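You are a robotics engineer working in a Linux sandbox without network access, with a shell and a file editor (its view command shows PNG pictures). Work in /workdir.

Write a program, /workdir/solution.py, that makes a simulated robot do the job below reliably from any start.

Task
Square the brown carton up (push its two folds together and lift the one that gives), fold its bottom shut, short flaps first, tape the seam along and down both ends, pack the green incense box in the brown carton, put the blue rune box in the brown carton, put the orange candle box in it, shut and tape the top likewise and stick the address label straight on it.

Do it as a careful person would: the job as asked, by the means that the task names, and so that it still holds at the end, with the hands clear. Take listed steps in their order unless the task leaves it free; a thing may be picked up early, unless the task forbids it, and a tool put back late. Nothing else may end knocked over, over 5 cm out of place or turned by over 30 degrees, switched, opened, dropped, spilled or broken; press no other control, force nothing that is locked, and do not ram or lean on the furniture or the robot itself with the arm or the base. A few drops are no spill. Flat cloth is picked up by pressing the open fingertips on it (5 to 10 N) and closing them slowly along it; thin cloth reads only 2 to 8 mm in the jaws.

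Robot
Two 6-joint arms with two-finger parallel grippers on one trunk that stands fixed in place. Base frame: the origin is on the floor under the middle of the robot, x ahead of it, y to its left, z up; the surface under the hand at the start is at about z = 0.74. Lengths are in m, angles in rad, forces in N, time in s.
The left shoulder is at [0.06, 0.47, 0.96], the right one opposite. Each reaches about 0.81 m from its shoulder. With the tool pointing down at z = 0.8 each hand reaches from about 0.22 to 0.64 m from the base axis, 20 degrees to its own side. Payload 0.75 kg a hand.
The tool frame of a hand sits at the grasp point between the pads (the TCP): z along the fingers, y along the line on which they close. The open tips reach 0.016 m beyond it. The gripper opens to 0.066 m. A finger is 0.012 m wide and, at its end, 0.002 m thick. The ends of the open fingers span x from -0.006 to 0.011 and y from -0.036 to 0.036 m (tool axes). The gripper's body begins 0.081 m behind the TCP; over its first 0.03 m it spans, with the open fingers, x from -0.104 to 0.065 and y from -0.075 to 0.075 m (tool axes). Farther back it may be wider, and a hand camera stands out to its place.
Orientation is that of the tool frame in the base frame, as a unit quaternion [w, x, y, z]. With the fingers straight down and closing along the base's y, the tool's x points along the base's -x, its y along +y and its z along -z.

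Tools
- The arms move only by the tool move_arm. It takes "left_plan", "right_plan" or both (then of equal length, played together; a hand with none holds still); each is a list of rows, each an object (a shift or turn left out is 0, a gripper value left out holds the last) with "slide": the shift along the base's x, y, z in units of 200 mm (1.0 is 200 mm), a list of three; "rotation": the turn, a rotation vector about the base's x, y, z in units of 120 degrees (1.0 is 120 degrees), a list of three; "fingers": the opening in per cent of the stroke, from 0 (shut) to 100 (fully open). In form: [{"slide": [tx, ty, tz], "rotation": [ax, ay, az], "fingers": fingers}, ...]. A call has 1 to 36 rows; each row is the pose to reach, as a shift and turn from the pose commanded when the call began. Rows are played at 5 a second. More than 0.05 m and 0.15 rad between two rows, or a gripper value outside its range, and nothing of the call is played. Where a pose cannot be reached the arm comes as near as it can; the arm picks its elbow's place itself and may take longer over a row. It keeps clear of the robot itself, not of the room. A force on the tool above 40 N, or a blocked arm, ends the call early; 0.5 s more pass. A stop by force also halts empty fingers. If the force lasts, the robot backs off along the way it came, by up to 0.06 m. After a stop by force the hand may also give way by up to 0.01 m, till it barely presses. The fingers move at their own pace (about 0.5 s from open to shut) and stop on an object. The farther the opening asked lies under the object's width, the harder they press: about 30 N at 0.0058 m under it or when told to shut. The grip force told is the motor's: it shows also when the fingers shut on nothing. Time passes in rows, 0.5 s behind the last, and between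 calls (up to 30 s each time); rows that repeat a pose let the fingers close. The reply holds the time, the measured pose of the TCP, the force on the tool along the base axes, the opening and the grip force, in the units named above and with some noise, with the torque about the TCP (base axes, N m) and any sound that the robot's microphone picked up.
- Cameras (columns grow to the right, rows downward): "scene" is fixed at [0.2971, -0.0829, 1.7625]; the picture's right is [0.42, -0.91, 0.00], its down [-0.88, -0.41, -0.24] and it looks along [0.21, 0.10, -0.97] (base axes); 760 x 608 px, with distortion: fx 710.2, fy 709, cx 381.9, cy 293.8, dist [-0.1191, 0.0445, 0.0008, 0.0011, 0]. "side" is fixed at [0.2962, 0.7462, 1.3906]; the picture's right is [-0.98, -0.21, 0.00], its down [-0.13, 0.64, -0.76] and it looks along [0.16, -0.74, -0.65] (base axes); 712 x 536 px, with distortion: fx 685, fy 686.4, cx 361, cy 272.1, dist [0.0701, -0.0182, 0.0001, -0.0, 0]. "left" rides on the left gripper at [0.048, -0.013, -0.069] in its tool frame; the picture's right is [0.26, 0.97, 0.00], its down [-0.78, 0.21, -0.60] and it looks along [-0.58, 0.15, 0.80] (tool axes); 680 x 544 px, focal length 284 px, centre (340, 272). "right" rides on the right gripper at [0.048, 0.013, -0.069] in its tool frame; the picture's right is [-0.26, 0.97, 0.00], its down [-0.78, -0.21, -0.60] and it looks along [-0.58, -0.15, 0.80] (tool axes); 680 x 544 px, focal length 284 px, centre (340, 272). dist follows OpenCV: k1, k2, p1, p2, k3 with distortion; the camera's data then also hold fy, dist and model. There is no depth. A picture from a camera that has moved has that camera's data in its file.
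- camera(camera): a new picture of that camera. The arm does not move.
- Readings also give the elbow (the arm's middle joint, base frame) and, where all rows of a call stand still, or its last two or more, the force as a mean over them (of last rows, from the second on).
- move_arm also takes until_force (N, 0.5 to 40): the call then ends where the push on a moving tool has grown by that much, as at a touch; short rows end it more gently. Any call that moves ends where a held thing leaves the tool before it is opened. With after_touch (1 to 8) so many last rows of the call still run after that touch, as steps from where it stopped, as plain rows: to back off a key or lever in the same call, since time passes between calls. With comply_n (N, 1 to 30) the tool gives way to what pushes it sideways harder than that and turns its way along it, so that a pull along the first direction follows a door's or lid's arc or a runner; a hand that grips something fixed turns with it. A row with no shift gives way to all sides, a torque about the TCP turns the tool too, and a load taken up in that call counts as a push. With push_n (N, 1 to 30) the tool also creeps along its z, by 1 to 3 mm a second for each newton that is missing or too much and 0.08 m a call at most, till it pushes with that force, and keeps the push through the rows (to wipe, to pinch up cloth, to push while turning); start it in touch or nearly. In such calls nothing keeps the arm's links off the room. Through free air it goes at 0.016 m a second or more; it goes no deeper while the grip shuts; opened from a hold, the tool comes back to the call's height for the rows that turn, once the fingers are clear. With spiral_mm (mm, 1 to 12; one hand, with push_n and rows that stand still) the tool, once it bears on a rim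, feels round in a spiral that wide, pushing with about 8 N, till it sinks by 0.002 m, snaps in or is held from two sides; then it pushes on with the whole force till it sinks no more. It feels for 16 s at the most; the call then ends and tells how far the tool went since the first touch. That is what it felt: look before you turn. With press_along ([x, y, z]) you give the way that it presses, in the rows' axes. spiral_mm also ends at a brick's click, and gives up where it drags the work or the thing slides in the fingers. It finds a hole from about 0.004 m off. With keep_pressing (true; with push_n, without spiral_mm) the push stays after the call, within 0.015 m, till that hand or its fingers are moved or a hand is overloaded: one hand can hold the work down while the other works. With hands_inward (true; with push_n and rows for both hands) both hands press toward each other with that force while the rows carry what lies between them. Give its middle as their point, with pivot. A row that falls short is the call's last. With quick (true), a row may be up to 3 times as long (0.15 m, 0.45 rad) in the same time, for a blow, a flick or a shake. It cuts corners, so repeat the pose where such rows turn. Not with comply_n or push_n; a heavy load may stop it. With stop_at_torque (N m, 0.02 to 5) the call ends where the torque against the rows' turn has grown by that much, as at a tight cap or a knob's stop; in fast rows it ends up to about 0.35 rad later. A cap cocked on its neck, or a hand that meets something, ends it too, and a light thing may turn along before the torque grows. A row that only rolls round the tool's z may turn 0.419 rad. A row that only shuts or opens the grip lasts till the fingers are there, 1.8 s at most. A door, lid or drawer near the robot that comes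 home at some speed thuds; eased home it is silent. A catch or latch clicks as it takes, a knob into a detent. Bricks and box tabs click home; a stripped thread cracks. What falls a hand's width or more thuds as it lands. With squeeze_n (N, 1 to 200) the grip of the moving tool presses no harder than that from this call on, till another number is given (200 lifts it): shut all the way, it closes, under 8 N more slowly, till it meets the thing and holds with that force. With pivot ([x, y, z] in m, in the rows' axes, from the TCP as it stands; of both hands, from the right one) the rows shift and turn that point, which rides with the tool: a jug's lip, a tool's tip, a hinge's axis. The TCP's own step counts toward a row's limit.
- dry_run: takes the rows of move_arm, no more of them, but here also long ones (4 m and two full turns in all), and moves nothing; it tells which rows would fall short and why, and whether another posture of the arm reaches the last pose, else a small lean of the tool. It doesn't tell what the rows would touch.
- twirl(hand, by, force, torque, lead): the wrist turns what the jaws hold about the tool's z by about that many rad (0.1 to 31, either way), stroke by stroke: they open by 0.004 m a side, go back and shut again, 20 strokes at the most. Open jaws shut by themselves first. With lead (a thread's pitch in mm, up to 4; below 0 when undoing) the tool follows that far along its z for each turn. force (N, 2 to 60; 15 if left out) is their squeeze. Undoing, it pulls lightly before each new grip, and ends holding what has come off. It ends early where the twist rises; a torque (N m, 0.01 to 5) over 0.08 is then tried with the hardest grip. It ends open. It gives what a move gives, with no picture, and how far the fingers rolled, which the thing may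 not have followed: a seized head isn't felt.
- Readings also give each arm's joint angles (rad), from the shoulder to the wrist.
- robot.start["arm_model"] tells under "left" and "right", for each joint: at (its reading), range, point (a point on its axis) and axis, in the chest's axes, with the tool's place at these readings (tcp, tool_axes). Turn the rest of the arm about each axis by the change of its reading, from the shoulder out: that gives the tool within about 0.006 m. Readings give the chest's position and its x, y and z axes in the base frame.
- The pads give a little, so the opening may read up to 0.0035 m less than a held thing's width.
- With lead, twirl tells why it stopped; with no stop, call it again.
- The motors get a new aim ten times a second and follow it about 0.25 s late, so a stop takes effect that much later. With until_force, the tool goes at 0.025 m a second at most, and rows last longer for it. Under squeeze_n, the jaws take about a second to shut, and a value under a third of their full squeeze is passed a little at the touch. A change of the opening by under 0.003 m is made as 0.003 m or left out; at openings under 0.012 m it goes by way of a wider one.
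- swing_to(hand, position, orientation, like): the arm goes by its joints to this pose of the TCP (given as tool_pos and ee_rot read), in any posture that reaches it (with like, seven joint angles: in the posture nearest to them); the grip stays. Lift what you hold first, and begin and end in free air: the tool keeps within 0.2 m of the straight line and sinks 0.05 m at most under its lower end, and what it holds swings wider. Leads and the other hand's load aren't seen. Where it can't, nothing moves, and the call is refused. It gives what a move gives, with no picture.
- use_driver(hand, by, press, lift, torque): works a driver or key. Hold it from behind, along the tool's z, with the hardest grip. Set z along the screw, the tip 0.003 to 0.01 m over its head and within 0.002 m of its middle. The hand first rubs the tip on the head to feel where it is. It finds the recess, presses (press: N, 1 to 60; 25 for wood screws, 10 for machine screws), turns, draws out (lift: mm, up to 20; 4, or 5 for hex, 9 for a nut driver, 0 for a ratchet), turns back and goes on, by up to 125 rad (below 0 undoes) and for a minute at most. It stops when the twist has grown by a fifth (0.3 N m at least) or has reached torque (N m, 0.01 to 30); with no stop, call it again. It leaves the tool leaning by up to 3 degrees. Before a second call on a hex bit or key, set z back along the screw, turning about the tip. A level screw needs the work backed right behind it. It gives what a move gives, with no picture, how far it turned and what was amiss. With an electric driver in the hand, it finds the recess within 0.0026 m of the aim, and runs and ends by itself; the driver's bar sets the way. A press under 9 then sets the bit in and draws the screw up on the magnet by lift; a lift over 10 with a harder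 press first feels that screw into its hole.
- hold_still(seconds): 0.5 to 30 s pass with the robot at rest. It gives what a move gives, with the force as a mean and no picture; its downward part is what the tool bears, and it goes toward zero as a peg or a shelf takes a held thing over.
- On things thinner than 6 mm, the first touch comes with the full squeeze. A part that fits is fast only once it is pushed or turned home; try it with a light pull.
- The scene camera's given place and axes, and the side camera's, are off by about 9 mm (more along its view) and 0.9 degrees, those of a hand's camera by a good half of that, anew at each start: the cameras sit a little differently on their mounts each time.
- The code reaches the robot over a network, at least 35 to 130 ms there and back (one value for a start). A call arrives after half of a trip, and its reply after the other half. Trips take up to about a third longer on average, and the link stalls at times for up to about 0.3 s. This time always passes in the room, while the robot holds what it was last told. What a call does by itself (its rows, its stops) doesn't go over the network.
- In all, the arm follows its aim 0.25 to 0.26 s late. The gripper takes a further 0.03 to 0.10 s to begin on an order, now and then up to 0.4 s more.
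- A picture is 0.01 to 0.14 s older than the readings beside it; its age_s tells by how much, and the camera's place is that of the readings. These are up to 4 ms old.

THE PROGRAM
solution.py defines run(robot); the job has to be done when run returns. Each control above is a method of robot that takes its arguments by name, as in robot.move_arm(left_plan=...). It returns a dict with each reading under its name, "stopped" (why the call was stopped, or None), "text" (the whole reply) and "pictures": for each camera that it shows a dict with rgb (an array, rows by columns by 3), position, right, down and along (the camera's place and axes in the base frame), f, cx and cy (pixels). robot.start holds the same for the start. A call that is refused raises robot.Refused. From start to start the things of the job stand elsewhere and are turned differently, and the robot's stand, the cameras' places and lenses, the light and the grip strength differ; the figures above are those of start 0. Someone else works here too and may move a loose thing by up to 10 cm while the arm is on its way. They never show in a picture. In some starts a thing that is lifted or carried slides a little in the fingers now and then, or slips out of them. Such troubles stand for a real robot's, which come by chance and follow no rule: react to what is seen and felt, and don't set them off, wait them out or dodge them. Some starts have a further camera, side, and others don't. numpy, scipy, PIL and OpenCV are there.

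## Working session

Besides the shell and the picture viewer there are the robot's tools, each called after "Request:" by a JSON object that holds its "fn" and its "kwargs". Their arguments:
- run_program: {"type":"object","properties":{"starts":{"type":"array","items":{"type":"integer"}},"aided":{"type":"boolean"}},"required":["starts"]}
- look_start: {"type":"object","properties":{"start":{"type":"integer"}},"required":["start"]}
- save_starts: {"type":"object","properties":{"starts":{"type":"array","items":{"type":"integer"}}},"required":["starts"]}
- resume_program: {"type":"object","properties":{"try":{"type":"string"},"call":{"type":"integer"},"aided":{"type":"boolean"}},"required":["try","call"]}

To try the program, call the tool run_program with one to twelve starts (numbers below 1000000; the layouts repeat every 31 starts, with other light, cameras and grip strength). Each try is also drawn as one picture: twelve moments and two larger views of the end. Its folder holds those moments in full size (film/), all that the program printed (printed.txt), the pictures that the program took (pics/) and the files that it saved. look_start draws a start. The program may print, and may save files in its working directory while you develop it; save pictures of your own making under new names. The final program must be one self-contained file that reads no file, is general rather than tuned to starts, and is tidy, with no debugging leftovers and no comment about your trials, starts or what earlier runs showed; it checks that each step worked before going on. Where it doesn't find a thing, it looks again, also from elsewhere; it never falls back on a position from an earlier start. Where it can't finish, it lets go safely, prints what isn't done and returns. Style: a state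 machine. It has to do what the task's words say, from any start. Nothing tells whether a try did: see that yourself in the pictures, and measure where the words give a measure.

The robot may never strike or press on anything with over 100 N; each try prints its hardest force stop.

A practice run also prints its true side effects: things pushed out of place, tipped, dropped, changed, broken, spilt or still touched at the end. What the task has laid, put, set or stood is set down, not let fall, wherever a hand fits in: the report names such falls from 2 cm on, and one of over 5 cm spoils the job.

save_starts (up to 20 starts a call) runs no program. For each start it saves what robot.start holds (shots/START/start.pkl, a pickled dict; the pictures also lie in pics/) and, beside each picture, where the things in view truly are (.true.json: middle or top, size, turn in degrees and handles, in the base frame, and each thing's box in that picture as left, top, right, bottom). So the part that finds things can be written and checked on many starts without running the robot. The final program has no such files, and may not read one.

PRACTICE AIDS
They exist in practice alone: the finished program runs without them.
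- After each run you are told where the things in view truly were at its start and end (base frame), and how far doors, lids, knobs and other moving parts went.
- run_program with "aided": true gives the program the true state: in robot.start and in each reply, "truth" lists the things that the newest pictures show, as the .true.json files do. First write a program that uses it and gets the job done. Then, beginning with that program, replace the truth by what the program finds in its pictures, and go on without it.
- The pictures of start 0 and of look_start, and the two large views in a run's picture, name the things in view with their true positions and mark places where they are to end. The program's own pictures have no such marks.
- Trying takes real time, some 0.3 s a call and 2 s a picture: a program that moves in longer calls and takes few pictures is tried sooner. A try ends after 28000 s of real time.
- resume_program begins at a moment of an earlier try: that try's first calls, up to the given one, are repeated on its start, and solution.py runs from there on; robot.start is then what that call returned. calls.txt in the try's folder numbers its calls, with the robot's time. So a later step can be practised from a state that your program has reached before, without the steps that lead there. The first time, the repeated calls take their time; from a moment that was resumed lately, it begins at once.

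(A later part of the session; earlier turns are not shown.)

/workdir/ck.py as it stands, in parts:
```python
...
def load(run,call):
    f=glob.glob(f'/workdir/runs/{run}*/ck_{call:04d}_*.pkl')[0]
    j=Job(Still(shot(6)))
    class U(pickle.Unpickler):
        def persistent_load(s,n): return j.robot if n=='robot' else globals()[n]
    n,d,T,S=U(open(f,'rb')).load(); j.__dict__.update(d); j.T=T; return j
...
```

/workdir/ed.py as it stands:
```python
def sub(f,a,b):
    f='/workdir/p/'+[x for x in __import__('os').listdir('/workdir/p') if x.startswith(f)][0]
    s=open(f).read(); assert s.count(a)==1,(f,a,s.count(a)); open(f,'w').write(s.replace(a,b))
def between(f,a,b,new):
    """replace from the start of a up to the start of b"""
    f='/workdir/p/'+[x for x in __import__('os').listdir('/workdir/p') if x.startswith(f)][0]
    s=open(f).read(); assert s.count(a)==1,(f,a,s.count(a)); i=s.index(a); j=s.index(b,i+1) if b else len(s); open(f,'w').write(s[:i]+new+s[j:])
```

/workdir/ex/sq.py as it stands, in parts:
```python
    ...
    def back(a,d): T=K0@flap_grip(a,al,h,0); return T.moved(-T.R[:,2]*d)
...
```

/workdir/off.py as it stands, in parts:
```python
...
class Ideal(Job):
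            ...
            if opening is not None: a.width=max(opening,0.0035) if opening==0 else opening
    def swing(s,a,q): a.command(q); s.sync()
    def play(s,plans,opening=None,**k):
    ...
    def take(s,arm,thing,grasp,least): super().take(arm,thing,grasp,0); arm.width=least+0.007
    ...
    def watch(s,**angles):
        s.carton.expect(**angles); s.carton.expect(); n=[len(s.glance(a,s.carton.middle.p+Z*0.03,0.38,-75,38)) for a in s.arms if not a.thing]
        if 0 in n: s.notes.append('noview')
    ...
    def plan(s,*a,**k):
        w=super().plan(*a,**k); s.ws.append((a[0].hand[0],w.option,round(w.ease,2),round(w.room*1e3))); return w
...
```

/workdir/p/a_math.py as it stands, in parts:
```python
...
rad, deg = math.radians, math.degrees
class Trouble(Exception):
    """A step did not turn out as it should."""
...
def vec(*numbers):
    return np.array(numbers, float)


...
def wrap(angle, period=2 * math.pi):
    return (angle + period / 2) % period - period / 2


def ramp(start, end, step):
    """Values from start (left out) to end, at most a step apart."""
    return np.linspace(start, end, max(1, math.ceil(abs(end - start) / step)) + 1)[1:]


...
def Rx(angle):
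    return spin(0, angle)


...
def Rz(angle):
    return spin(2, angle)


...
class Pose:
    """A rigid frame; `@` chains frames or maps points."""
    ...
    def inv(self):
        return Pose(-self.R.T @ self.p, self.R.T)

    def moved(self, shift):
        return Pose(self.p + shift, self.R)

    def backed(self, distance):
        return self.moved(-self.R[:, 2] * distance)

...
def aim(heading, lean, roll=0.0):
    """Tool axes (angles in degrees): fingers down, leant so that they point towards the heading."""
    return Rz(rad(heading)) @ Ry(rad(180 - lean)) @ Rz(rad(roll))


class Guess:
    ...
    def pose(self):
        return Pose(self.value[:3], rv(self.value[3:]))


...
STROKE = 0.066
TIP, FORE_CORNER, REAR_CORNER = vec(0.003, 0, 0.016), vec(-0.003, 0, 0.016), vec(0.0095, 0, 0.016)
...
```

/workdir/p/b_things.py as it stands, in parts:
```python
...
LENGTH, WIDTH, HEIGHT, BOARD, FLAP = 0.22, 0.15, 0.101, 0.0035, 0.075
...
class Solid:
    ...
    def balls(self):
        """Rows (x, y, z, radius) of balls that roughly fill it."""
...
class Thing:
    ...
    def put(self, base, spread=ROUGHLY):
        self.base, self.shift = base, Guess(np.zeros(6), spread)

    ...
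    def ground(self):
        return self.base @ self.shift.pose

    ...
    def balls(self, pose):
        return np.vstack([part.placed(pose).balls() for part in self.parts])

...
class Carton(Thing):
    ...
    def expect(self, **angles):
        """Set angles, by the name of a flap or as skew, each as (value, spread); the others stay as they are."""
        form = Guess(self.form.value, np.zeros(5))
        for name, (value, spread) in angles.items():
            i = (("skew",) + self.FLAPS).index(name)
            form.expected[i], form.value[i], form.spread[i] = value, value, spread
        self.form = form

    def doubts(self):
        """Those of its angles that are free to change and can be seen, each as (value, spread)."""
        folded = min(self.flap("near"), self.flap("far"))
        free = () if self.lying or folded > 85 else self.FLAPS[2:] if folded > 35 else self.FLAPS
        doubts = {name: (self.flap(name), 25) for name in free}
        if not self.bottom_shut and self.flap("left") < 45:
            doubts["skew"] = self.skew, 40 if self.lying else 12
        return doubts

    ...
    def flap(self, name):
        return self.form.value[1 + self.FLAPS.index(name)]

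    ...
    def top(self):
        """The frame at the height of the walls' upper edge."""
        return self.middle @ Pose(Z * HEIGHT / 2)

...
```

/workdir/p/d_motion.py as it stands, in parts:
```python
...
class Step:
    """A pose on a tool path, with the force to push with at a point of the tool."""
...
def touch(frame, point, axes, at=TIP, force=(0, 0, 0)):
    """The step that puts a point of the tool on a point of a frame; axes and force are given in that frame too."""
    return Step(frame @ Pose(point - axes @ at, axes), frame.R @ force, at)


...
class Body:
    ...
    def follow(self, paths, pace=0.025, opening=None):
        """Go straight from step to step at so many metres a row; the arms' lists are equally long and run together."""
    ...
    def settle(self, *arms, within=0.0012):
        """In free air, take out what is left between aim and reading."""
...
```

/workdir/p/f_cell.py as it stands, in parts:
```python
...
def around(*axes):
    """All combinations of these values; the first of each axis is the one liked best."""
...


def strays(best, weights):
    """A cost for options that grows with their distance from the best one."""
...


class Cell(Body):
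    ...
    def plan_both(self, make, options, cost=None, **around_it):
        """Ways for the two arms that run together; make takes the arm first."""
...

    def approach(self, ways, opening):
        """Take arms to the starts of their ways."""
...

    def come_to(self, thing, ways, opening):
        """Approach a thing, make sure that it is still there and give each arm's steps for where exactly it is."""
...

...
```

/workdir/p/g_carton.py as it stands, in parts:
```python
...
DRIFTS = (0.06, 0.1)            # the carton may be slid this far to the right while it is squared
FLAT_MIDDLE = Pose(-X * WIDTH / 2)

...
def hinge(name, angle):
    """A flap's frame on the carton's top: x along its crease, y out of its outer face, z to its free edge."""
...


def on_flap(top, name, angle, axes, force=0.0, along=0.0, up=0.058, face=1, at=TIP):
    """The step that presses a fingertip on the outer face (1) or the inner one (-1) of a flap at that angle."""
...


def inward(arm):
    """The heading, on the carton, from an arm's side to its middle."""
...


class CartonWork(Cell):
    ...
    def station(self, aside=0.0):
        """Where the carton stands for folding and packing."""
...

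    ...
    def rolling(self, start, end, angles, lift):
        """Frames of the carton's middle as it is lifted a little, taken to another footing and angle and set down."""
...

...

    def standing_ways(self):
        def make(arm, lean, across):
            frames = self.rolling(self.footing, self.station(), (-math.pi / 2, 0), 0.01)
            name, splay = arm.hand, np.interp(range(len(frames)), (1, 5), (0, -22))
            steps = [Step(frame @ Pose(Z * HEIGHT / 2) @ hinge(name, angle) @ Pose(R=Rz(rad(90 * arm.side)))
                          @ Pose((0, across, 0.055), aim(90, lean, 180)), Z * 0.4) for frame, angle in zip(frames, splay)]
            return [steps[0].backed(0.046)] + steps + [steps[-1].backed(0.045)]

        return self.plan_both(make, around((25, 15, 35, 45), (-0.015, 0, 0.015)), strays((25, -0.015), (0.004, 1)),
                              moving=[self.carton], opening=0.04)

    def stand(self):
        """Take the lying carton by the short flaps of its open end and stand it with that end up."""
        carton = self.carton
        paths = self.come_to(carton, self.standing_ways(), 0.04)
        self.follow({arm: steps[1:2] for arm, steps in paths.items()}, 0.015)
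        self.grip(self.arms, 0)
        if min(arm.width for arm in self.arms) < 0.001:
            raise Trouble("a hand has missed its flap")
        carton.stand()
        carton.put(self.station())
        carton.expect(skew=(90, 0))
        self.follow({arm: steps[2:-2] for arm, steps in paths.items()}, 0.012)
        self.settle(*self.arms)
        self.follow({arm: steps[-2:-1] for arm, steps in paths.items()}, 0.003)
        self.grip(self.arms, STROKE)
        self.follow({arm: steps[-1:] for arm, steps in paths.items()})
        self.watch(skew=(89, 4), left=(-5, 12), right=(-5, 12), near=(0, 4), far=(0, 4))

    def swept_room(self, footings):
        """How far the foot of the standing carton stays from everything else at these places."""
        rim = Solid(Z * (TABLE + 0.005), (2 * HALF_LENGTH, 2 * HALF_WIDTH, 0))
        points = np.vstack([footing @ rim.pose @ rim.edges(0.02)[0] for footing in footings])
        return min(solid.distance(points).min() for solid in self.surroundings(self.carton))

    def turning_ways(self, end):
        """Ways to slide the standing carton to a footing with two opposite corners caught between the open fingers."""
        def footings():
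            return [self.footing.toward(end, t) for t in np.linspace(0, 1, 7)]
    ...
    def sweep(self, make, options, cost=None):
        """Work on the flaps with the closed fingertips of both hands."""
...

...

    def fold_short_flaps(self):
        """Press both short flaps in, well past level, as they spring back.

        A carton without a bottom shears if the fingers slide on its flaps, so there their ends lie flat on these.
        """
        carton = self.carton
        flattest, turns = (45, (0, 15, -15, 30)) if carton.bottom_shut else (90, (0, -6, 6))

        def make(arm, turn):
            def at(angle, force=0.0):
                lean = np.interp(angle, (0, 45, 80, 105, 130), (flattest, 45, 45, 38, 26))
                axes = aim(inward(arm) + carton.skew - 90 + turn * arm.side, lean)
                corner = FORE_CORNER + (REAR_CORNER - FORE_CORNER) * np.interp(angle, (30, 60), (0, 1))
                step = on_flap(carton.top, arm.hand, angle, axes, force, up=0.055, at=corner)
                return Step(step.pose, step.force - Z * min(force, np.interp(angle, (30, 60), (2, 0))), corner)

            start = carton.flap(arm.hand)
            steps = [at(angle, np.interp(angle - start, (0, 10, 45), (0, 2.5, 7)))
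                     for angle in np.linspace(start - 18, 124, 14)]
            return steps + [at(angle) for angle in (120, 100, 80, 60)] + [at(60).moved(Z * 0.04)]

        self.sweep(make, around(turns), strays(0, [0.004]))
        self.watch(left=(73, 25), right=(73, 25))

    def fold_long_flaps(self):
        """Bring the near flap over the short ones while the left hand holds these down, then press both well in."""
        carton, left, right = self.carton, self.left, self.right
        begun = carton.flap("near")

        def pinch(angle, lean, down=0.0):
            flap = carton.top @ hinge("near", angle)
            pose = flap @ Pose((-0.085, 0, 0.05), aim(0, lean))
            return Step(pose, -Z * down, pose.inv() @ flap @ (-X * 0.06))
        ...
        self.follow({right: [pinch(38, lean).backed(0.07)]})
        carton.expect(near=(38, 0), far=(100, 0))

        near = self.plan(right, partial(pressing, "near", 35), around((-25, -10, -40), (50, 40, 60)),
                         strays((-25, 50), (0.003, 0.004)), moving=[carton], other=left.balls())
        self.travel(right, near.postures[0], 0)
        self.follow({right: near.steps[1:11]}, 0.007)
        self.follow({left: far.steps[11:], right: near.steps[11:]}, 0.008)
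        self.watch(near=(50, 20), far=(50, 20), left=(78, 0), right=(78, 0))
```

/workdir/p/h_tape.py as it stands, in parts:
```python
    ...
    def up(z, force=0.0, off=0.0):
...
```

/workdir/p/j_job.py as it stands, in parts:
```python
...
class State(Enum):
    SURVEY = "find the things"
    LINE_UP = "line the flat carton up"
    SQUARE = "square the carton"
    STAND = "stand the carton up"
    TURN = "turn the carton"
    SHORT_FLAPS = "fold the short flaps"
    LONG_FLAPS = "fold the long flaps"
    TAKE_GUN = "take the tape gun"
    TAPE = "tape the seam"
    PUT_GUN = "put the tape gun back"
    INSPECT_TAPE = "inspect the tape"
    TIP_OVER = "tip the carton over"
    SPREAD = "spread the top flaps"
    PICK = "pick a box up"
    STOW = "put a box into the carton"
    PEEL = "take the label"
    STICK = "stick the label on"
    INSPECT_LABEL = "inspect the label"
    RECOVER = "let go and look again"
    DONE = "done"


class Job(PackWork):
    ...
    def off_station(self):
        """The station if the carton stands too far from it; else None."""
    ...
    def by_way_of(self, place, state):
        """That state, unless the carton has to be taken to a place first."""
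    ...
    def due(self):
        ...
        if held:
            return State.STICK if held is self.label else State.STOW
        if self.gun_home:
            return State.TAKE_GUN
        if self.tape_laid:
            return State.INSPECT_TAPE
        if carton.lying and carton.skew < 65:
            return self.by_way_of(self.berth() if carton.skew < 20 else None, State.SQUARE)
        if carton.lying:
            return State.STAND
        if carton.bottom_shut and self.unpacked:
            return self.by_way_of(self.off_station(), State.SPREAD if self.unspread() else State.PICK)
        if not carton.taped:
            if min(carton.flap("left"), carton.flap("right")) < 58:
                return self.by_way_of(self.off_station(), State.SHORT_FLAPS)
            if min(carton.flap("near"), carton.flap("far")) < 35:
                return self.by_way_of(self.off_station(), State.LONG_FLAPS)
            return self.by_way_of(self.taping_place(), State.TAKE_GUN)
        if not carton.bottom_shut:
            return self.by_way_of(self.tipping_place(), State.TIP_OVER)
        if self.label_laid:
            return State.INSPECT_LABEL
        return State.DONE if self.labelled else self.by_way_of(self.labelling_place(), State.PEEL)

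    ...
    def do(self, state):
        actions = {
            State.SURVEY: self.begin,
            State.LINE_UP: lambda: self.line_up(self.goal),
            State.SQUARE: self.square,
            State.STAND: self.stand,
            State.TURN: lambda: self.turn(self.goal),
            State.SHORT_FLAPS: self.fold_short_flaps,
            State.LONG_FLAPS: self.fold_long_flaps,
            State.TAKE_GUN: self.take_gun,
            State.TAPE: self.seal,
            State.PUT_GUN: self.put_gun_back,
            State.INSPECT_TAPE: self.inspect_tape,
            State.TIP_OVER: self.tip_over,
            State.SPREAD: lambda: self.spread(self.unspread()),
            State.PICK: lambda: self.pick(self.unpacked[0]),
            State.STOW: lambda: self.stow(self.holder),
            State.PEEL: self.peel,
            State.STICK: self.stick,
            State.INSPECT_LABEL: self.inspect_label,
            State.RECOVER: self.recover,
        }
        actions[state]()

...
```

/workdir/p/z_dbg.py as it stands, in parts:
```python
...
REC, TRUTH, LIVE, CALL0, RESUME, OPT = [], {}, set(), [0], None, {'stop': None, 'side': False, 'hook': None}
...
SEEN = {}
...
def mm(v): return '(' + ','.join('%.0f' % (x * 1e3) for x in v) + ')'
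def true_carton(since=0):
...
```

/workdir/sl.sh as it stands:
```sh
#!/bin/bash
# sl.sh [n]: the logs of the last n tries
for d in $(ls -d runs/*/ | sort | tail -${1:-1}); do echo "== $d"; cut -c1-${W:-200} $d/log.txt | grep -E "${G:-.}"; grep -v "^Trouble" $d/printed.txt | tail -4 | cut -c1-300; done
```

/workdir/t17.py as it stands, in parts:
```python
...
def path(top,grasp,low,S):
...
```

Request:
{"fn": "resume_program", "kwargs": {"try": "082_start42", "call": 156, "aided": true}}

```text
start 42: the program ran to its end; ended at 304 s after 18 calls; force stops 0; side effects: none; picture: runs/084_start42/film.png
truly, at the start (base frame, m): brown carton middle [0.492, 0.033, 0.742], turned -91.0 degrees; green incense box middle [0.415, 0.285, 0.762], turned -87.0 degrees; brown carton inside top [0.447, 0.034, 0.818], turned -91.0 degrees; blue rune box middle [0.485, -0.582, 0.765], turned 2.0 degrees; orange candle box middle [0.458, -0.484, 0.774], turned 13.0 degrees; address label middle [0.55, 0.285, 0.824], turned -90.0 degrees; brown carton left bottom flap middle [0.407, 0.07, 0.748], turned to 0.0 degrees (shut 90.0, open 0.0); brown carton front bottom flap middle [0.403, 0.035, 0.742], turned to 0.0 degrees (shut 90.0, open 0.0); brown carton left wall middle [0.492, 0.069, 0.748], turned to 2.0 degrees (shut 90.0, open 0.0); order board middle [0.515, 0.285, 0.744], turned -90.0 degrees; brown carton left top flap middle [0.577, 0.068, 0.748], turned to 0.0 degrees (shut 90.0, open 0.0); label feeder middle [0.576, 0.285, 0.786], turned -90.0 degrees; brown carton back bottom flap middle [0.401, -0.115, 0.751], turned to 0.0 degrees (shut 90.0, open 0.0); brown carton front top flap middle [0.58, 0.032, 0.742], turned to 0.0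 degrees (shut 90.0, open 0.0); brown carton back wall middle [0.49, -0.116, 0.751], turned to 178.0 degrees (shut 90.0, open 0.0); brown carton back top flap middle [0.579, -0.118, 0.751], turned to 0.0 degrees (shut 90.0, open 0.0)
truly, at the end (base frame, m): brown carton middle [0.36, -0.001, 0.866], turned -92.0 degrees; green incense box middle [0.415, 0.285, 0.762], turned -87.0 degrees; brown carton inside top [0.437, -0.004, 0.911], turned -92.0 degrees; blue rune box middle [0.485, -0.582, 0.765], turned 2.0 degrees; orange candle box middle [0.458, -0.484, 0.774], turned 13.0 degrees; address label middle [0.55, 0.285, 0.824], turned -90.0 degrees; brown carton right bottom flap middle [0.435, -0.09, 0.937], turned to 51.5 degrees (shut 90.0, open 0.0); brown carton left bottom flap middle [0.437, 0.073, 0.935], turned to 54.9 degrees (shut 90.0, open 0.0); brown carton front bottom flap middle [0.36, -0.001, 0.955], turned to -0.3 degrees (shut 90.0, open 0.0); brown carton right wall middle [0.433, -0.12, 0.866], turned to 86.9 degrees (shut 90.0, open 0.0); brown carton left wall middle [0.44, 0.104, 0.866], turned to 86.9 degrees (shut 90.0, open 0.0); brown carton back bottom flap middle [0.513, -0.014, 0.955], turned to 0.0 degrees (shut 90.0, open 0.0); brown carton right top flap middle [0.433, -0.12, 0.782], turned to 0.1 degrees (shut 90.0, open 0.0); brown carton left top flap middle [0.44, 0.104, 0.782], turned to 0.0 degrees (shut 90.0, open 0.0); brown carton back wall middle [0.513, -0.014, 0.866], turned to 93.1 degrees (shut 90.0, open 0.0); brown carton front top flap middle [0.361, -0.001, 0.778], turned to 1.3 degrees (shut 90.0, open 0.0)
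truly, parts that move: brown carton left bottom flap turns from 90 (shut) to 0 (open) degrees: 0 at the start, -8.7 to 103.7 on the way, 54.9 at the end; brown carton front bottom flap turns from 90 (shut) to 0 (open) degrees: 0 at the start, -1.5 to 1 on the way, -0.3 at the end; brown carton left wall turns from 90 (shut) to 0 (open) degrees: 2 at the start, 2 to 87.4 on the way, 86.9 at the end; brown carton left top flap turns from 90 (shut) to 0 (open) degrees: 0 at the start, 0 to 0 on the way, 0 at the end; brown carton back bottom flap turns from 90 (shut) to 0 (open) degrees: 0 at the start, -3.3 to 0.4 on the way, 0 at the end; brown carton front top flap turns from 90 (shut) to 0 (open) degrees: 0 at the start, 0 to 1.3 on the way, 1.3 at the end; brown carton back wall turns from 90 (shut) to 0 (open) degrees: 178 at the start, 92.6 to 178 on the way, 93.1 at the end; brown carton back top flap turns from 90 (shut) to 0 (open) degrees: 0 at the start, 0 to 3.5 on the way, 1 at the end
```

```bash
cd /workdir; ./sl.sh 1
```

```text
== runs/084_start42/
    165 l(96,-0,43)e(3,-3,-2) r(-97,0,43)e(-1,1,-2) c(-7,-3,-50) h-0.4 t0 sk82.9 19 19 0 -0
    166 l(57,0,25)e(8,-6,-4) r(-58,-0,25)e(-4,-2,-6) c(-6,-6,-50) h-0.5 t0 sk86.8 69 71 -2 -2
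    167 l(55,1,-19)e(13,-18,13) r(-55,-1,-19)e(-0,-6,16) c(-6,-10,-51) h-1.0 t0 sk87.4 104 97 -1 -3
    168 l(53,0,13)e(2,-3,2) r(-53,-0,13)e(2,-0,1) c(-7,-5,-51) h-1.9 t0 sk87.4 80 80 -0 0
    169 l(60,0,70)e(1,0,-2) r(-60,-0,70)e(1,1,-3) c(-7,-4,-50) h-1.5 t0 sk86.9 55 52 -0 0
156 SHORT_FLAPS cf0.90 w0.89 M (435,2,866) h89 85 56 50 -0 1 | T d(-1,9,-0) dh0.8 tilt0 87 55 52 -0 0 / 0 0 1 1
calls 174 cpu 3
```

```bash
cd /workdir; export OMP_NUM_THREADS=1 OPENBLAS_NUM_THREADS=1
cat > e1.py <<'E'
from ed import *
between('g_','''    def standing_ways(self):''','''    def swept_room(self''','''    def standing_ways(self):
        """Ways to carry the carton to its station by the short flaps. One without a bottom is sheared there till it is true."""
        carton = self.carton
        frames = self.rolling(self.footing, self.station(), (-math.pi / 2 * carton.lying, 0), 0.01)
        skews = np.interp(range(len(frames)), (1, 9), (carton.skew if carton.skew > 20 else 90, 90))
        places = [(frame @ Pose(R=Rz(rad(90 - skew) * (i > 9))), skew) for i, (frame, skew) in enumerate(zip(frames, skews))]
        if not carton.bottom_shut:
            places[-1:-1] = [(frames[-2] @ Pose(R=Rz(rad(90 - skew))), skew) for skew in (100, 110, SHEARED, SHEARED, 105, 90)]

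        def make(arm, lean, across):
            end, splay = Pose(X * arm.side * LENGTH / 2), np.interp(range(len(places)), (1, 5), (carton.flap(arm.hand), -22))
            grip = Pose(R=Rz(rad(90 * arm.side))) @ Pose((0, across, 0.055), aim(90, lean, 180))
            steps = [Step(frame @ end @ Pose(Z * HEIGHT / 2, Rz(rad(skew - 90))) @ end.inv() @ hinge(arm.hand, angle) @ grip, Z * 0.4)
                     for (frame, skew), angle in zip(places, splay)]
            return [steps[0].backed(0.046)] + steps + [steps[-1].backed(0.045)]

        return self.plan_both(make, around((25, 15, 35, 45), (-0.015, 0, 0.015)), strays((25, -0.015), (0.004, 1)),
                              moving=[carton], opening=0.04)

    def stand(self):
        """Take the carton by the short flaps of its open end and stand it with that end up."""
        carton = self.carton
        paths = self.come_to(carton, self.standing_ways(), 0.04)
        self.follow({arm: steps[1:2] for arm, steps in paths.items()}, 0.015)
        self.grip(self.arms, 0)
        if min(arm.width for arm in self.arms) < 0.001:
            raise Trouble("a hand has missed its flap")
        carton.stand()
        carton.put(self.station())
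        carton.expect(skew=(90, 0))
        self.follow({arm: steps[2:-2] for arm, steps in paths.items()}, 0.012)
        self.settle(*self.arms)
        self.follow({arm: steps[-2:-1] for arm, steps in paths.items()}, 0.003)
        self.grip(self.arms, STROKE)
        self.follow({arm: steps[-1:] for arm, steps in paths.items()})
        self.watch(skew=(90, 0 if carton.bottom_shut else 4), left=(-5, 12), right=(-5, 12), near=(0, 4), far=(0, 4))

''')
sub('g_','''        places = [(frame @ Pose(R=Rz(rad(90 - skew) * (i > 9))), skew) for i, (frame, skew) in enumerate(zip(frames, skews))]
''','''        places = list(zip(frames, skews))
''')
sub('g_','''FLAT_MIDDLE = ''','''SHEARED = 120                   # from this angle between them the walls spring back to square
FLAT_MIDDLE = ''')
between('g_','''    def fold_short_flaps(self):''','''    def fold_long_flaps(self):''','''    def fold_short_flaps(self):
        """Press both short flaps in, well past level, as they spring back.

        A carton without a bottom shears if the fingers slide on its flaps, so there their ends lie flat on these.
        """
        carton = self.carton
        flattest, turns = (45, (0, 15, -15, 30)) if carton.bottom_shut else (90, (0, -6, 6))

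        def make(arm, turn):
            def at(angle, force=0.0):
                axes = aim(inward(arm) + turn * arm.side, np.interp(angle, (0, 45, 90, 120), (flattest, 45, 45, 39)))
                corner = FORE_CORNER + (REAR_CORNER - FORE_CORNER) * np.interp(angle, (30, 60), (0, 1))
                return on_flap(carton.top, arm.hand, angle, axes, force, up=0.057, at=corner)

            start = carton.flap(arm.hand)
            steps = [at(angle, np.interp(angle - start, (0, 10, 45), (0, 2.5, 5))) for angle in np.linspace(start - 18, 124, 14)]
            return steps + [at(angle) for angle in (120, 100, 80, 60)] + [at(60).moved(Z * 0.04)]

        self.sweep(make, around(turns), strays(0, [0.004]))
        self.watch(left=(66, 20), right=(66, 20))

''')
sub('g_','''        self.watch(near=(50, 20), far=(50, 20), left=(78, 0), right=(78, 0))''','''        self.watch(skew=(90, 0), near=(40, 30), far=(40, 30), left=(85, 0), right=(85, 0))''')
E
python3 e1.py; sed -i 's/def swing(s,a,q):/def swing(s,a,q,h=0):/' off.py; python3 off.py 5 | cut -c1-400; grep -h "LONG_FLAPS" runs/082*/log.txt | cut -c1-150
```

```text
SURVEY 0.0s [] []
LINE_UP 0.1s [('l', (-40, 20), 0.33, 40), ('r', (-40, 20), 0.35, 40)] []
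SQUARE 0.2s [('l', (15, -0.015), 0.19, 18), ('r', (25, -0.015), 0.27, 28), ('l', (), 0.42, 20), ('r', (), 0.49, 13)] []
STAND 1.0s [('l', (15, -0.015), 0.19, 18), ('r', (25, -0.015), 0.28, 27)] []
SHORT_FLAPS 0.1s [('l', (0,), 0.5, 40), ('r', (0,), 0.5, 40)] []
LONG_FLAPS 0.1s [('r', (60,), 0.55, 40), ('l', (0, 0), 0.32, 40), ('l', (175, 48), 0.33, 40), ('r', (-25, 40), 0.22, 40)] []
TURN 0.1s [('l', (12, 45), 0.36, 40), ('r', (0, 27), 0.34, 40)] []
TAKE_GUN 0.0s [('gun', (0, 0, 25, 0, 79), 0.2, 18)] []
TAPE 0.2s [('l', (45,), 0.19, 40), ('l', (0.02, 135, 58), 0.32, 18), ('l', (45,), 0.19, 40), ('l', (0.02, 135, 58), 0.32, 18)] []
PUT_GUN 0.5s [('gun', (0, 0, 25, 0, 79), 0.2, 18)] []
INSPECT_TAPE 0.0s [] []
TURN 0.1s [('l', (12, 45), 0.36, 40), ('r', (0, 27), 0.34, 40)] []
TIP_OVER 0.2s [('l', (50, 12), 0.33, 20), ('r', (50, 15), 0.33, 15), ('l', (50, 12), 0.33, 20), ('r', (50, 15), 0.33, 15)] []
STAND 0.8s [('l', (25, -0.015), 0.31, 28), ('r', (25, -0.015), 0.31, 28)] []
SPREAD 0.1s [('l', (20, 40), 0.28, 40), ('r', (0, 40), 0.24, 40)] []
SPREAD 0.1s [('l', (0, 5), 0.61, 40), ('r', (-20, 15), 0.64, 15)] []
PICK 5.4s [('l', (0, 0, 30, 0, 0), 0.55, 23)] []
STOW 0.3s [] []
PICK 4.5s [('r', (180, 21, 10, 180, np.float64(-0.014875)), 0.1, 3)] []
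STOW 0.2s [] []
PICK 1.3s [('r', (270, 0, 20, 0, 0), 0.44, 40)] []
STOW 0.0s [] []
SHORT_FLAPS 0.1s [('l', (0,), 0.47, 40), ('r', (0,), 0.47, 40)] []
LONG_FLAPS 0.1s [('r', (60,), 0.34, 40), ('l', (0, 0), 0.36, 40), ('l', (175, 48), 0.18, 40), ('r', (-10, 50), 0.25, 40)] []
TURN 0.1s [('l', (12, 45), 0.25, 40), ('r', (0, 55), 0.32, 25)] []
TAKE_GUN 0.0s [('gun', (0, 0, 25, 0, 79), 0.2, 40)] []
TAPE 0.4s [('l', (35,), 0.27, 39), ('l', (0.02, 135, 58), 0.26, 18), ('l', (35,), 0.27, 39), ('l', (0.02, 135, 58), 0.26, 18)] []
PUT_GUN 0.1s [('gun', (0, 0, 25, 0, 79), 0.2, 40)] []
INSPECT_TAPE 0.0s [] []
PEEL 0.2s [('r', (150, 45), 0.45, 28), ('r', (150, 45), 0.45, 28)] []
STICK 0.0s [('r', (180, 45), 0.38, 32)] []
INSPECT_LABEL 0.0s [] []
5 DONE 32 37s set()
129 LONG_FLAPS cf0.74 w0.72 M (483,52,866) h91 88 78 78 34 20 | T d(2,3,-4) dh-0.1 tilt0 89 87 84 36 17 / 0 -0 1 -1
174 LONG_FLAPS cf0.73 w0.95 M (422,4,866) h93 88 78 78 49 53 | T d(-3,4,-0) dh0.5 tilt0 90 87 87 48 52 / 0 -0 0 2
178 LONG_FLAPS cf0.76 w0.92 M (409,-2,866) h97 87 78 78 48 54 | T d(-1,0,-0) dh-0.0 tilt0 89 87 88 48 52 / 0 -0 -0 2
506 LONG_FLAPS cf0.92 w0.92 M (411,-14,793) h90 90 78 78 46 54 | T d(-0,-1,1) dh-0.1 tilt0 89 88 87 47 52 / 90 90 90 90
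129 LONG_FLAPS cf0.72 w0.20 M (373,-8,866) h112 85 78 78 38 28 | T d(-4,-0,-0) dh0.0 tilt0 88 88 87 38 28 / 0 -0 1 -0
177 LONG_FLAPS cf0.84 w0.89 M (423,6,866) h94 85 78 78 47 51 | T d(-3,1,-0) dh-0.3 tilt0 90 87 87 48 52 / 0 -0 1 1
141 LONG_FLAPS cf0.70 w0.83 M (418,7,866) h98 85 78 78 48 51 | T d(-4,5,0) dh-0.3 tilt0 90 87 87 47 51 / 0 -0 -0 2
529 LONG_FLAPS cf0.90 w0.77 M (413,-12,793) h85 90 78 78 46 47 | T d(-3,-2,1) dh-0.2 tilt0 90 87 86 46 -39 / 90 90 90 90
```

```bash
cd /workdir; export OMP_NUM_THREADS=1 OPENBLAS_NUM_THREADS=1
cat > t24.py <<'E'
exec(open('/workdir/ck.py').read())
exec(open('/workdir/p/z_dbg.py').read().split('def tground')[1].join(['def tground','']).split('def report')[0])
run,a,b=sys.argv[1],int(sys.argv[2]),int(sys.argv[3]); skip=int(sys.argv[4]) if len(sys.argv)>4 else 0
j=load(run,a); d=glob.glob(f'/workdir/runs/{run}*')[0]; start,rec=pickle.load(open(d+'/rec.pkl','rb')); base=min(int(os.path.basename(f)[3:7]) for f in glob.glob(d+'/ck_*.pkl'))
U=j.carton.top.inv(); TRUTH=dict(j.T); SEEN={n:0 for n in TRUTH}; LIVE=set(); ncall=lambda:i
for i in range(a,b):
    name,cam,r=rec[i-base]; s=''
    if 'left_tool_pos' not in r: continue
    for x in j.arms: x.take(r); s+=f" {x.hand[0]}{mm(U@(x.pose@TIP))}w{x.width*1e3:.0f}"
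    LIVE={t['name'] for t in r.get('truth',[])}
    for t in r.get('truth',[]): TRUTH[t['name']]=t; SEEN[t['name']]=i
    t=true_carton(0)
    if t: f=t[2]['top' if j.carton.bottom_shut else 'bottom']; s+=f" c{mm(U@t[0].p+Z*.0505)} h{deg(wrap(t[0].yaw-j.carton.ground.yaw,math.pi)):.0f} t{deg(math.acos(min(1,np.abs(t[0].R[2]).max()))):.0f} sk{t[1]:.0f} "+' '.join('%.0f'%v for v in (f if not j.carton.bottom_shut else [f[0],f[1],f[3],f[2]]))
    if i>=a+skip: print(i+1,name[:5],s)
E
for x in "67 129 158" "81 129 158" "93 529 556"; do echo $x; python3 t24.py 082_start$x 5; done
```

```text
67 129 158
138 move_  l(-23,-9,67)w66 r(-72,76,41)w40 c(-3,-3,0) h-1 t0 sk88 66 63 -0 -1
139 move_  l(-23,-9,66)w66 r(-70,75,41)w2 c(-3,-5,0) h0 t0 sk87 66 63 -0 -1
140 move_  l(-23,-8,66)w66 r(-71,77,40)w2 c(-3,-4,1) h0 t1 sk87 66 63 -0 -1
141 move_  l(-23,-9,16)w66 r(-71,77,40)w2 c(-3,-4,0) h-0 t0 sk87 66 64 -0 -1
142 move_  l(-24,-7,-20)w66 r(-71,78,41)w2 c(1,-2,-0) h0 t0 sk89 93 98 -1 -1
143 move_  l(-24,-6,-21)w66 r(-70,49,29)w3 c(1,-1,-0) h0 t0 sk89 93 99 45 -1
144 move_  l(51,-32,111)w66 r(-70,48,27)w3 c(1,-1,-0) h0 t0 sk89 88 86 47 -1
145 move_  l(52,-32,111)w66 r(-71,41,19)w3 c(-0,-1,0) h0 t0 sk89 88 87 61 -1
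146 move_  l(21,-100,54)w0 r(-71,41,18)w3 c(-1,-1,0) h0 t0 sk89 88 87 62 -1
147 move_  l(20,-100,54)w0 r(-71,41,18)w3 c(-1,-1,-0) h0 t0 sk89 88 87 62 -1
148 move_  l(29,-50,20)w0 r(-70,46,17)w3 c(3,14,-0) h7 t0 sk88 89 88 64 35
149 move_  l(29,-51,19)w0 r(-72,56,30)w3 c(3,13,-0) h7 t0 sk88 88 88 40 35
150 move_  l(29,-51,20)w0 r(-71,54,31)w20 c(3,14,-0) h7 t0 sk88 88 88 36 35
151 move_  l(29,-50,20)w0 r(-133,30,60)w20 c(3,14,-0) h7 t0 sk88 88 88 36 35
152 move_  l(28,-50,19)w0 r(-24,66,57)w0 c(3,14,-0) h7 t0 sk88 88 88 36 36
153 move_  l(29,-51,19)w0 r(-18,22,3)w0 c(3,12,-0) h7 t0 sk88 90 90 90 36
154 move_  l(15,-45,52)w0 r(-26,46,55)w0 c(-5,9,16) h4 t12 sk88 88 87 35 17
155 move_  l(206,69,164)w66 r(-25,51,54)w0 c(55,7,17) h5 t18 sk89 87 84 36 17
157 move_  l(207,69,164)w66 r(-207,72,164)w66 c(54,-58,-0) h0 t0 sk89 87 84 36 17
81 129 158
135 move_  l(-25,-9,67)w66 r(-119,77,70)w39 c(2,-3,0) h0 t0 sk87 65 64 -2 -1
136 move_  l(-25,-8,70)w66 r(-119,77,70)w39 c(2,-3,0) h0 t0 sk87 65 64 -2 -1
140 move_  l(-25,-8,70)w66 r(-72,78,42)w39 c(2,-3,0) h0 t0 sk87 65 64 -2 -1
141 move_  l(-25,-9,70)w66 r(-72,77,42)w2 c(1,-3,0) h0 t0 sk87 65 64 -1 -1
142 move_  l(-25,-9,70)w66 r(-72,77,42)w2 c(1,-3,0) h0 t0 sk87 65 64 -1 -1
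143 move_  l(-24,-10,17)w66 r(-72,77,42)w2 c(1,-3,-0) h0 t0 sk87 67 64 -1 -1
144 move_  l(-24,-7,16)w66 r(-72,77,42)w2 c(2,-3,0) h0 t0 sk87 68 64 -1 -1
145 move_  l(-24,-7,-20)w66 r(-71,78,42)w2 c(6,-1,-0) h1 t0 sk89 93 99 -0 -1
146 move_  l(-24,-7,-21)w66 r(-71,48,28)w3 c(6,-0,-0) h1 t0 sk89 94 100 47 -1
147 move_  l(51,-31,111)w66 r(-71,48,28)w2 c(6,-0,-0) h1 t0 sk89 87 86 48 -1
148 move_  l(51,-31,111)w66 r(-71,41,19)w2 c(6,-0,0) h1 t0 sk89 88 88 62 -1
149 move_  l(22,-100,51)w0 r(-71,41,19)w2 c(6,-0,-0) h1 t0 sk89 88 88 63 -1
150 move_  l(20,-101,54)w0 r(-71,41,19)w2 c(6,-0,-0) h1 t0 sk89 88 88 63 -1
151 move_  l(22,-44,16)w0 r(-70,46,18)w2 c(9,12,-0) h6 t0 sk88 89 89 64 69
152 move_  l(22,-44,15)w0 r(-71,56,32)w3 c(9,12,-0) h6 t0 sk88 88 89 40 72
153 move_  l(23,-44,13)w0 r(-70,56,31)w20 c(8,22,-1) h6 t0 sk88 88 89 39 62
154 move_  l(23,-28,-17)w0 r(-134,31,61)w20 c(-1,50,0) h23 t1 sk89 87 87 36 38
155 move_  l(23,-28,-19)w0 r(-27,66,57)w0 c(-0,53,1) h23 t3 sk89 87 87 37 37
156 move_  l(24,-28,-20)w0 r(-23,17,-3)w0 c(-8,67,-0) h22 t1 sk89 89 95 72 24
157 move_  l(19,-53,55)w0 r(-24,52,52)w0 c(-8,63,-0) h22 t0 sk88 88 87 38 28
158 move_  l(204,67,164)w66 r(-25,53,52)w0 c(-8,63,-0) h22 t0 sk88 88 87 38 28
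93 529 556
535 move_  l(205,85,161)w66 r(-120,120,52)w40 c(1,-4,-1) h0 t0 sk90 62 64 -40 -39
536 move_  l(-24,-8,70)w66 r(-120,119,52)w40 c(1,-4,-1) h0 t0 sk90 62 64 -40 -39
537 move_  l(-24,-9,69)w66 r(-119,119,52)w40 c(1,-4,-1) h0 t0 sk90 62 64 -40 -39
541 move_  l(-24,-8,68)w66 r(-71,103,30)w40 c(1,-4,-1) h0 t0 sk90 62 64 -40 -39
542 move_  l(-25,-8,68)w66 r(-71,103,29)w3 c(1,-4,-1) h0 t0 sk90 62 64 -40 -39
543 move_  l(-25,-8,68)w66 r(-72,85,38)w3 c(-0,-2,-1) h0 t0 sk90 62 64 -10 -39
544 move_  l(-23,-9,17)w66 r(-72,85,38)w3 c(-0,-3,-1) h0 t0 sk90 63 64 -10 -39
545 move_  l(-24,-8,15)w66 r(-72,85,38)w3 c(-0,-3,-1) h0 t0 sk90 64 64 -10 -39
546 move_  l(-29,-5,-17)w65 r(-72,85,38)w3 c(0,-2,-1) h0 t0 sk90 89 94 -9 -39
547 move_  l(-29,-5,-18)w65 r(-72,51,27)w3 c(1,-2,-1) h0 t0 sk90 89 95 44 -39
548 move_  l(49,-30,111)w66 r(-72,51,26)w3 c(1,-2,-1) h0 t0 sk90 87 86 46 -39
549 move_  l(49,-29,110)w66 r(-72,44,17)w3 c(1,-2,-1) h0 t0 sk90 88 88 62 -39
550 move_  l(13,-124,34)w0 r(-72,44,17)w3 c(1,-3,-1) h0 t0 sk90 88 88 63 -62
551 move_  l(16,-126,29)w0 r(-72,44,17)w3 c(1,-3,-1) h0 t0 sk90 88 88 63 -66
552 move_  l(20,-129,25)w0 r(-72,43,17)w3 c(1,-3,-1) h0 t0 sk90 88 88 63 -71
553 move_  l(21,-129,26)w0 r(-72,43,17)w3 c(1,-3,-1) h0 t0 sk90 88 88 63 -70
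554 move_  l(26,-26,-17)w0 r(-72,43,15)w3 c(1,-1,-1) h2 t0 sk90 101 88 65 -39
555 move_  l(18,-27,-1)w0 r(-75,52,24)w7 c(-6,0,1) h-2 t1 sk90 91 87 54 -39
556 move_  l(20,-29,-6)w0 r(-75,54,24)w21 c(-5,1,2) h-2 t1 sk90 95 88 58 -39
```

```bash
cd /workdir; export OMP_NUM_THREADS=1 OPENBLAS_NUM_THREADS=1
cat > e1.py <<'E'
from ed import *
between('g_','''    def fold_long_flaps(self):''',None,'''    def fold_long_flaps(self):
        """Bend the near flap over the short ones while the left hand holds these down, then the far one.

        Each is pinched by its end, as a push from the side would move the carton.
        """
        carton, left, right = self.carton, self.left, self.right
        leans = {}

        def pinch(arm, angle, down=0.0, lean=None):
            flap = carton.top @ hinge(LONG_FLAP[arm.hand], angle)
            pose = flap @ Pose((-0.085, 0, 0.05), aim(0, lean or leans[arm]))
            return Step(pose, -Z * down, pose.inv() @ flap @ (-X * 0.06))

        def pinching(arm, other=None):
            def make(lean):
                steps = [pinch(arm, angle, 0, lean) for angle in (carton.flap(LONG_FLAP[arm.hand]), 0, 35, 65, 38)]
                return [steps[0].backed(0.055)] + steps + [steps[-1].backed(0.06)]

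            way = self.plan(arm, make, around((60, 50, 70, 40)), strays(60, [0.004]), moving=[carton], opening=0.04, other=other)
            leans[arm] = way.option[0]
            return way

        def take(arm, to):
            begun = carton.flap(LONG_FLAP[arm.hand])
            self.follow({arm: [pinch(arm, begun)]}, 0.015)
            self.grip([arm], 0)
            if arm.width < 0.001:
                raise Trouble(f"the {arm.hand} hand has missed its flap")
            self.follow({arm: [pinch(arm, angle, 4) for angle in ramp(begun, to, 6)]})

        def holding(turn, tilt):
            def at(x, y, z, lean, force=0.0):
                step = touch(carton.top, vec(x, y, z), Rx(-rad(tilt)) @ aim(180 + turn, lean, 90), TIP + Y * 0.0345)
                return Step(step.pose, -Z * force)

            return [at(-0.055, -0.008, 0.085, 28), at(-0.055, -0.008, 0.03, 25), at(-0.053, -0.008, -0.01, 22, 2),
                    at(-0.051, -0.016, 0.03, 22), at(-0.03, -0.022, 0.07, 24), at(0.02, -0.03, 0.13, 30)]

        hold = self.plan(left, holding, around((0, 6, 12), (0, 4, 8)), strays(0, (0.005, 0.006)), moving=[carton], opening=STROKE)
        self.approach({right: pinching(right)}, 0.04)
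        holds = self.come_to(carton, {left: hold}, STROKE)[left]
        take(right, min(carton.flap("near"), 0) * 0.2)
        self.follow({left: holds[1:2]})
        self.settle(left)
        self.follow({left: holds[2:3]}, 0.007)
        self.follow({right: [pinch(right, angle, 5) for angle in ramp(0, 50, 6)]})
        self.follow({left: holds[3:]}, 0.012)
        self.follow({right: [pinch(right, angle, 5) for angle in (55, 60, 65)]})
        carton.expect(skew=(90, 0), near=(65, 0), left=(87, 0), right=(87, 0))

        self.approach({left: pinching(left, right.balls())}, 0.04)
        take(left, 65)
        self.follow({arm: [pinch(arm, angle, 2) for angle in (55, 45, 38)] for arm in self.arms})
        self.grip(self.arms, 0.02)
        self.follow({arm: [pinch(arm, 38).backed(0.07)] for arm in self.arms})
        self.watch(near=(33, 25), far=(33, 25))

    def crease_long_flaps(self):
        """Press both long flaps well past level, so that they stay nearly shut."""
        carton = self.carton

        def make(arm, turn, lean):
            def at(angle, force=0.0):
                return on_flap(carton.top, LONG_FLAP[arm.hand], angle, aim(inward(arm) + turn, lean), force, -0.023)

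            steps = [at(angle, np.interp(angle, (28, 38, 75), (0, 1, 4))) for angle in np.linspace(10, 108, 11)]
            return steps + [at(angle) for angle in (100, 75, 50, 28)]

        self.sweep(make, around((-15, -5, -25, 8, -40), (50, 40, 60)), strays((-15, 50), (0.003, 0.004)))
        self.watch(near=(45, 25), far=(45, 25))
''')
sub('g_','''FLAT_MIDDLE = ''','''LONG_FLAP = {"left": "far", "right": "near"}        # which hand works on which
FLAT_MIDDLE = ''')
sub('j_','''    TAKE_GUN = ''','''    CREASE = "press the long flaps in"
    TAKE_GUN = ''')
sub('j_','''            if min(carton.flap("near"), carton.flap("far")) < 35:
                return self.by_way_of(self.off_station(), State.LONG_FLAPS)
''','''            folded = min(carton.flap("near"), carton.flap("far"))
            if folded < 41:
                return self.by_way_of(self.off_station(), State.LONG_FLAPS if folded < 22 else State.CREASE)
''')
sub('j_','''            State.TAKE_GUN: ''','''            State.CREASE: self.crease_long_flaps,
            State.TAKE_GUN: ''')
sub('j_','''        if carton.lying:
            return State.STAND
''','''        if carton.lying or abs(carton.skew - 90) > 5 and carton.flap("left") < 22:
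            return State.STAND
''')
sub('b_','self.FLAPS[2:] if folded > 35','self.FLAPS[2:] if folded > 22')
E
python3 e1.py; sed -n 40,80p off.py
```

```text
    def seam_is_taped(s):
        s.watch(); return True
    def listen(s): return 'rip'
    def taping_ways(s,g):
        w=super().taping_ways(g); s.tw=(mm(s.footing.p[:2]),round(deg(s.footing.yaw)),[(x.option,round(x.ease,2),round(x.room*1e3)) for x in w.values()]); return w
    def tape(s): r=super().tape(); s.info.append(s.tw); return r
    def pass_through(s,a,ps,opening=None):
        if a.thing is s.gun:
            ends=[a.goal]+ps; R=a.fk(np.vstack([np.linspace(x,y,12) for x,y in zip(ends,ends[1:])])).R
            s.info.append('%.2f/%d'%(np.abs((np.cross(R@a.load[1],Z)*R[...,1]).sum(-1)).max()*5.9,len(ps)))
        super().pass_through(a,ps,opening)
    def spot(s,t): return s.visit(s.arm_for(t),t.centre)
    def track(s,*a): return 1
    def label_on_feeder(s,v): return True
    def locate(s,*a,**k): return 1
    def watch(s,**angles):
        s.carton.expect(**angles); s.carton.expect(); n=[len(s.glance(a,s.carton.middle.p+Z*0.03,0.38,-75,38)) for a in s.arms if not a.thing]
        if 0 in n: s.notes.append('noview')
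    def survey(s):
        e,x,y,yaw,ok,T,_=s.lay; s.edge=e; s.leaflet.put(flat_pose(x,y,yaw)); s.things=[s.leaflet]
        for th in s.boxes+[s.feeder,s.gun,s.carton]+s.trays: th.put(flat_pose(*T[th.name])); s.things.append(th)
    def plan(s,*a,**k):
        w=super().plan(*a,**k); s.ws.append((a[0].hand[0],w.option,round(w.ease,2),round(w.room*1e3))); return w
_bw=best_way; WHY=[]
def best_way(arm,make,options,room,*a,**k):
    w=_bw(arm,make,options,room,*a,**k)
    if w is None: WHY[:]=[arm,make,options,room]
    return w
_cl=clearance; LAST=[]
def clearance(*a): LAST[:]=a; return _cl(*a)
def culprit():
    (m,r),solids,touch_,other=(list(LAST)+[(),None])[:4] if len(LAST)==2 else (list(LAST)+[None])[:4]; best=(9,)
    for sol,f in [(x,0) for x in solids]+[(x,FINGERTIPS) for x in touch_]:
        d=(sol.distance(m)-r); d[:,:f]=9; i,k=np.unravel_index(d.argmin(),d.shape)
        if d[i,k]<best[0]: best=(d[i,k],f'ball {k-28} vs {sol.colour} {sol.pose.p.round(2)} {d[i,k]*1e3:.0f}')
    return best[1]
def why(n=4):
    arm,make,options,room=WHY; out=[]
    for o in options:
        st=make(*o); poses=[x.pose for x in st[:1]+filled(st,[3]*len(st))]
        for b in(1,-1):
```

```bash
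cd /workdir; for n in 93 81 74 67; do echo "== $n"; grep -E "^\[\[|climb|  end " runs/082_start$n/log.txt | sed -E 's/car\([^)]*\)-?[0-9]+//' | cut -c1-70 | paste - - - | tr -s ' '; python3 - <<E
import pickle
s,rec=pickle.load(open('runs/082_start$n/rec.pkl','rb')); print(max(r.get('right_finger_force',0) for _,_,r in rec))
E
done; grep -A22 "TAKE_GUN.*793" runs/082_start74/log.txt | tail -14 | cut -c1-110
```

```text
== 93
 climb w23.8 read(-115,3,-8) off(-18,-4,-18) rip	 end w23.3 read(133,-2,-44) off(-4,-3,-27) 	[[(160, 5), (45,), (0.02, 135, 58)]]
 climb w23.8 read(-114,2,-10) off(-19,-4,-18) rip	 end w25.0 read(125,-3,-43) off(-0,-2,-47) 	[[(160, 5), (45,), (0.02, 135, 58)]]
 climb w24.2 read(-113,2,-12) off(-22,-6,-27) 	 end w24.7 read(127,-3,-41) off(-4,-4,-44) 	[[(160, 5), (45,), (0.02, 135, 58)]]
 climb w24.7 read(-109,4,-9) off(-32,-9,-23) 	 end w25.0 read(103,-6,-42) off(6,-8,-47) 	[[(144, 26), (35,), (0.06, 135, 58)]]
 climb w24.7 read(-107,3,-10) off(-34,-8,-24) 	 end w25.7 read(102,-7,-41) off(9,-7,-52) 	[[(144, 26), (35,), (0.06, 135, 58)]]
21.8
== 81
 climb w21.8 read(-123,1,-10) off(-1,-7,3) rip	 end w21.8 read(134,-0,-40) off(2,1,-8) rip	[[(160, 5), (45,), (0.02, 135, 58)]]
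 climb w22.1 read(-123,2,-9) off(-9,-7,-6) rip	 end w21.8 read(132,-0,-39) off(-4,0,-4) rip	[[(160, 5), (45,), (0.02, 135, 58)]]
 climb w22.1 read(-127,1,-11) off(-6,-7,-4) rip	 end w21.8 read(123,-2,-41) off(2,-1,-8) rip	[[(160, 5), (45,), (0.02, 135, 58)]]
25.8
== 74
 climb w21.6 read(-123,0,-10) off(-3,-3,3) rip	 end w23.8 read(107,-11,-17) off(5,-4,30) rip	[[(160, 5), (45,), (0.02, 135, 58)]]
 climb w22.4 read(-120,2,-8) off(-11,-4,-5) rip	 end w22.4 read(122,-3,-41) off(1,-2,-14) rip, snap, rip	[[(144, 26), (35,), (0.02, 135, 58)]]
 climb w21.8 read(-124,2,-7) off(-9,-3,-5) rip	 end w23.2 read(113,-4,-42) off(4,-3,-20) rip, snap, rip	[[(144, 26), (35,), (0.02, 135, 58)]]
34.1
== 67
 climb w22.5 read(-127,1,-8) off(-10,-3,-6) rip	 end w22.1 read(134,-2,-42) off(-12,3,-9) rip	[[(160, 5), (45,), (0.02, 135, 58)]]
22.7
    land car(-0,0,-51)-56 w21.6 read(-104,-0,15) off(-3,-5,0) rip
    begin car(-0,0,-51)-56 w21.6 read(-12,-1,19) off(0,-3,0) rip, rip
    L(0,1,-1) car(2,0,-51)-57 w21.6 read(-12,-1,20) off(3,-3,0) 
    L(0,-3,0) car(2,0,-51)-57 w21.6 read(-11,-2,23) off(-1,-2,0) 
    go on car(2,0,-51)-57 w21.6 read(140,-0,-1) off(-2,-0,2) rip, rip, riprip
    meet car(2,0,-51)-57 w21.6 read(130,-0,-5) off(-2,-2,-3) 
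    descend car(2,0,-51)-57 w22.4 read(124,-3,-18) off(1,-1,-12) rip
    end car(2,0,-51)-57 w22.4 read(122,-3,-41) off(1,-2,-14) rip, snap, rip
    cut car(2,0,-51)-56 w22.0 read(175,0,66) off(7,-3,-6) rip, snap
    L(0,-2,-1) car(2,0,-51)-56 w22.0 read(175,-1,68) off(7,-2,-9) 
[[(144, 26), (35,), (0.02, 135, 58)]]
574 TAPE rg0.78/14(-0,2,-2) cf0.90 FLAWED M (453,-67,793) h124 90 90 90 90 90 | T d(1,-1,1) dh0.8 tilt0 89 90 
    L(4,2,-1) car(-3,-1,-51)-56 w21.6 read(-154,-7,28) off(0,-1,2) 
    lower car(-3,-1,-51)-56 w21.6 read(-142,-1,-44) off(-2,-1,1) 
```

```bash
cd /workdir; python3 - <<'E'
import cv2,glob,numpy as np
f=sorted(glob.glob('runs/082_start74/pics/*_left.png'))
print(len(f))
im=cv2.imread('start0/pics/000_scene.png'); print(im.shape)
import pickle
ims=[]
for n in (6,):
    ims.append(cv2.imread(sorted(glob.glob('runs/082_start81/pics/*_scene.png'))[0]))
a=ims[0][0:230,310:670]; cv2.imwrite('/tmp/a.png',cv2.resize(a,None,fx=3,fy=3,interpolation=cv2.INTER_CUBIC))
E
```

```text
66
(608, 760, 3)
```

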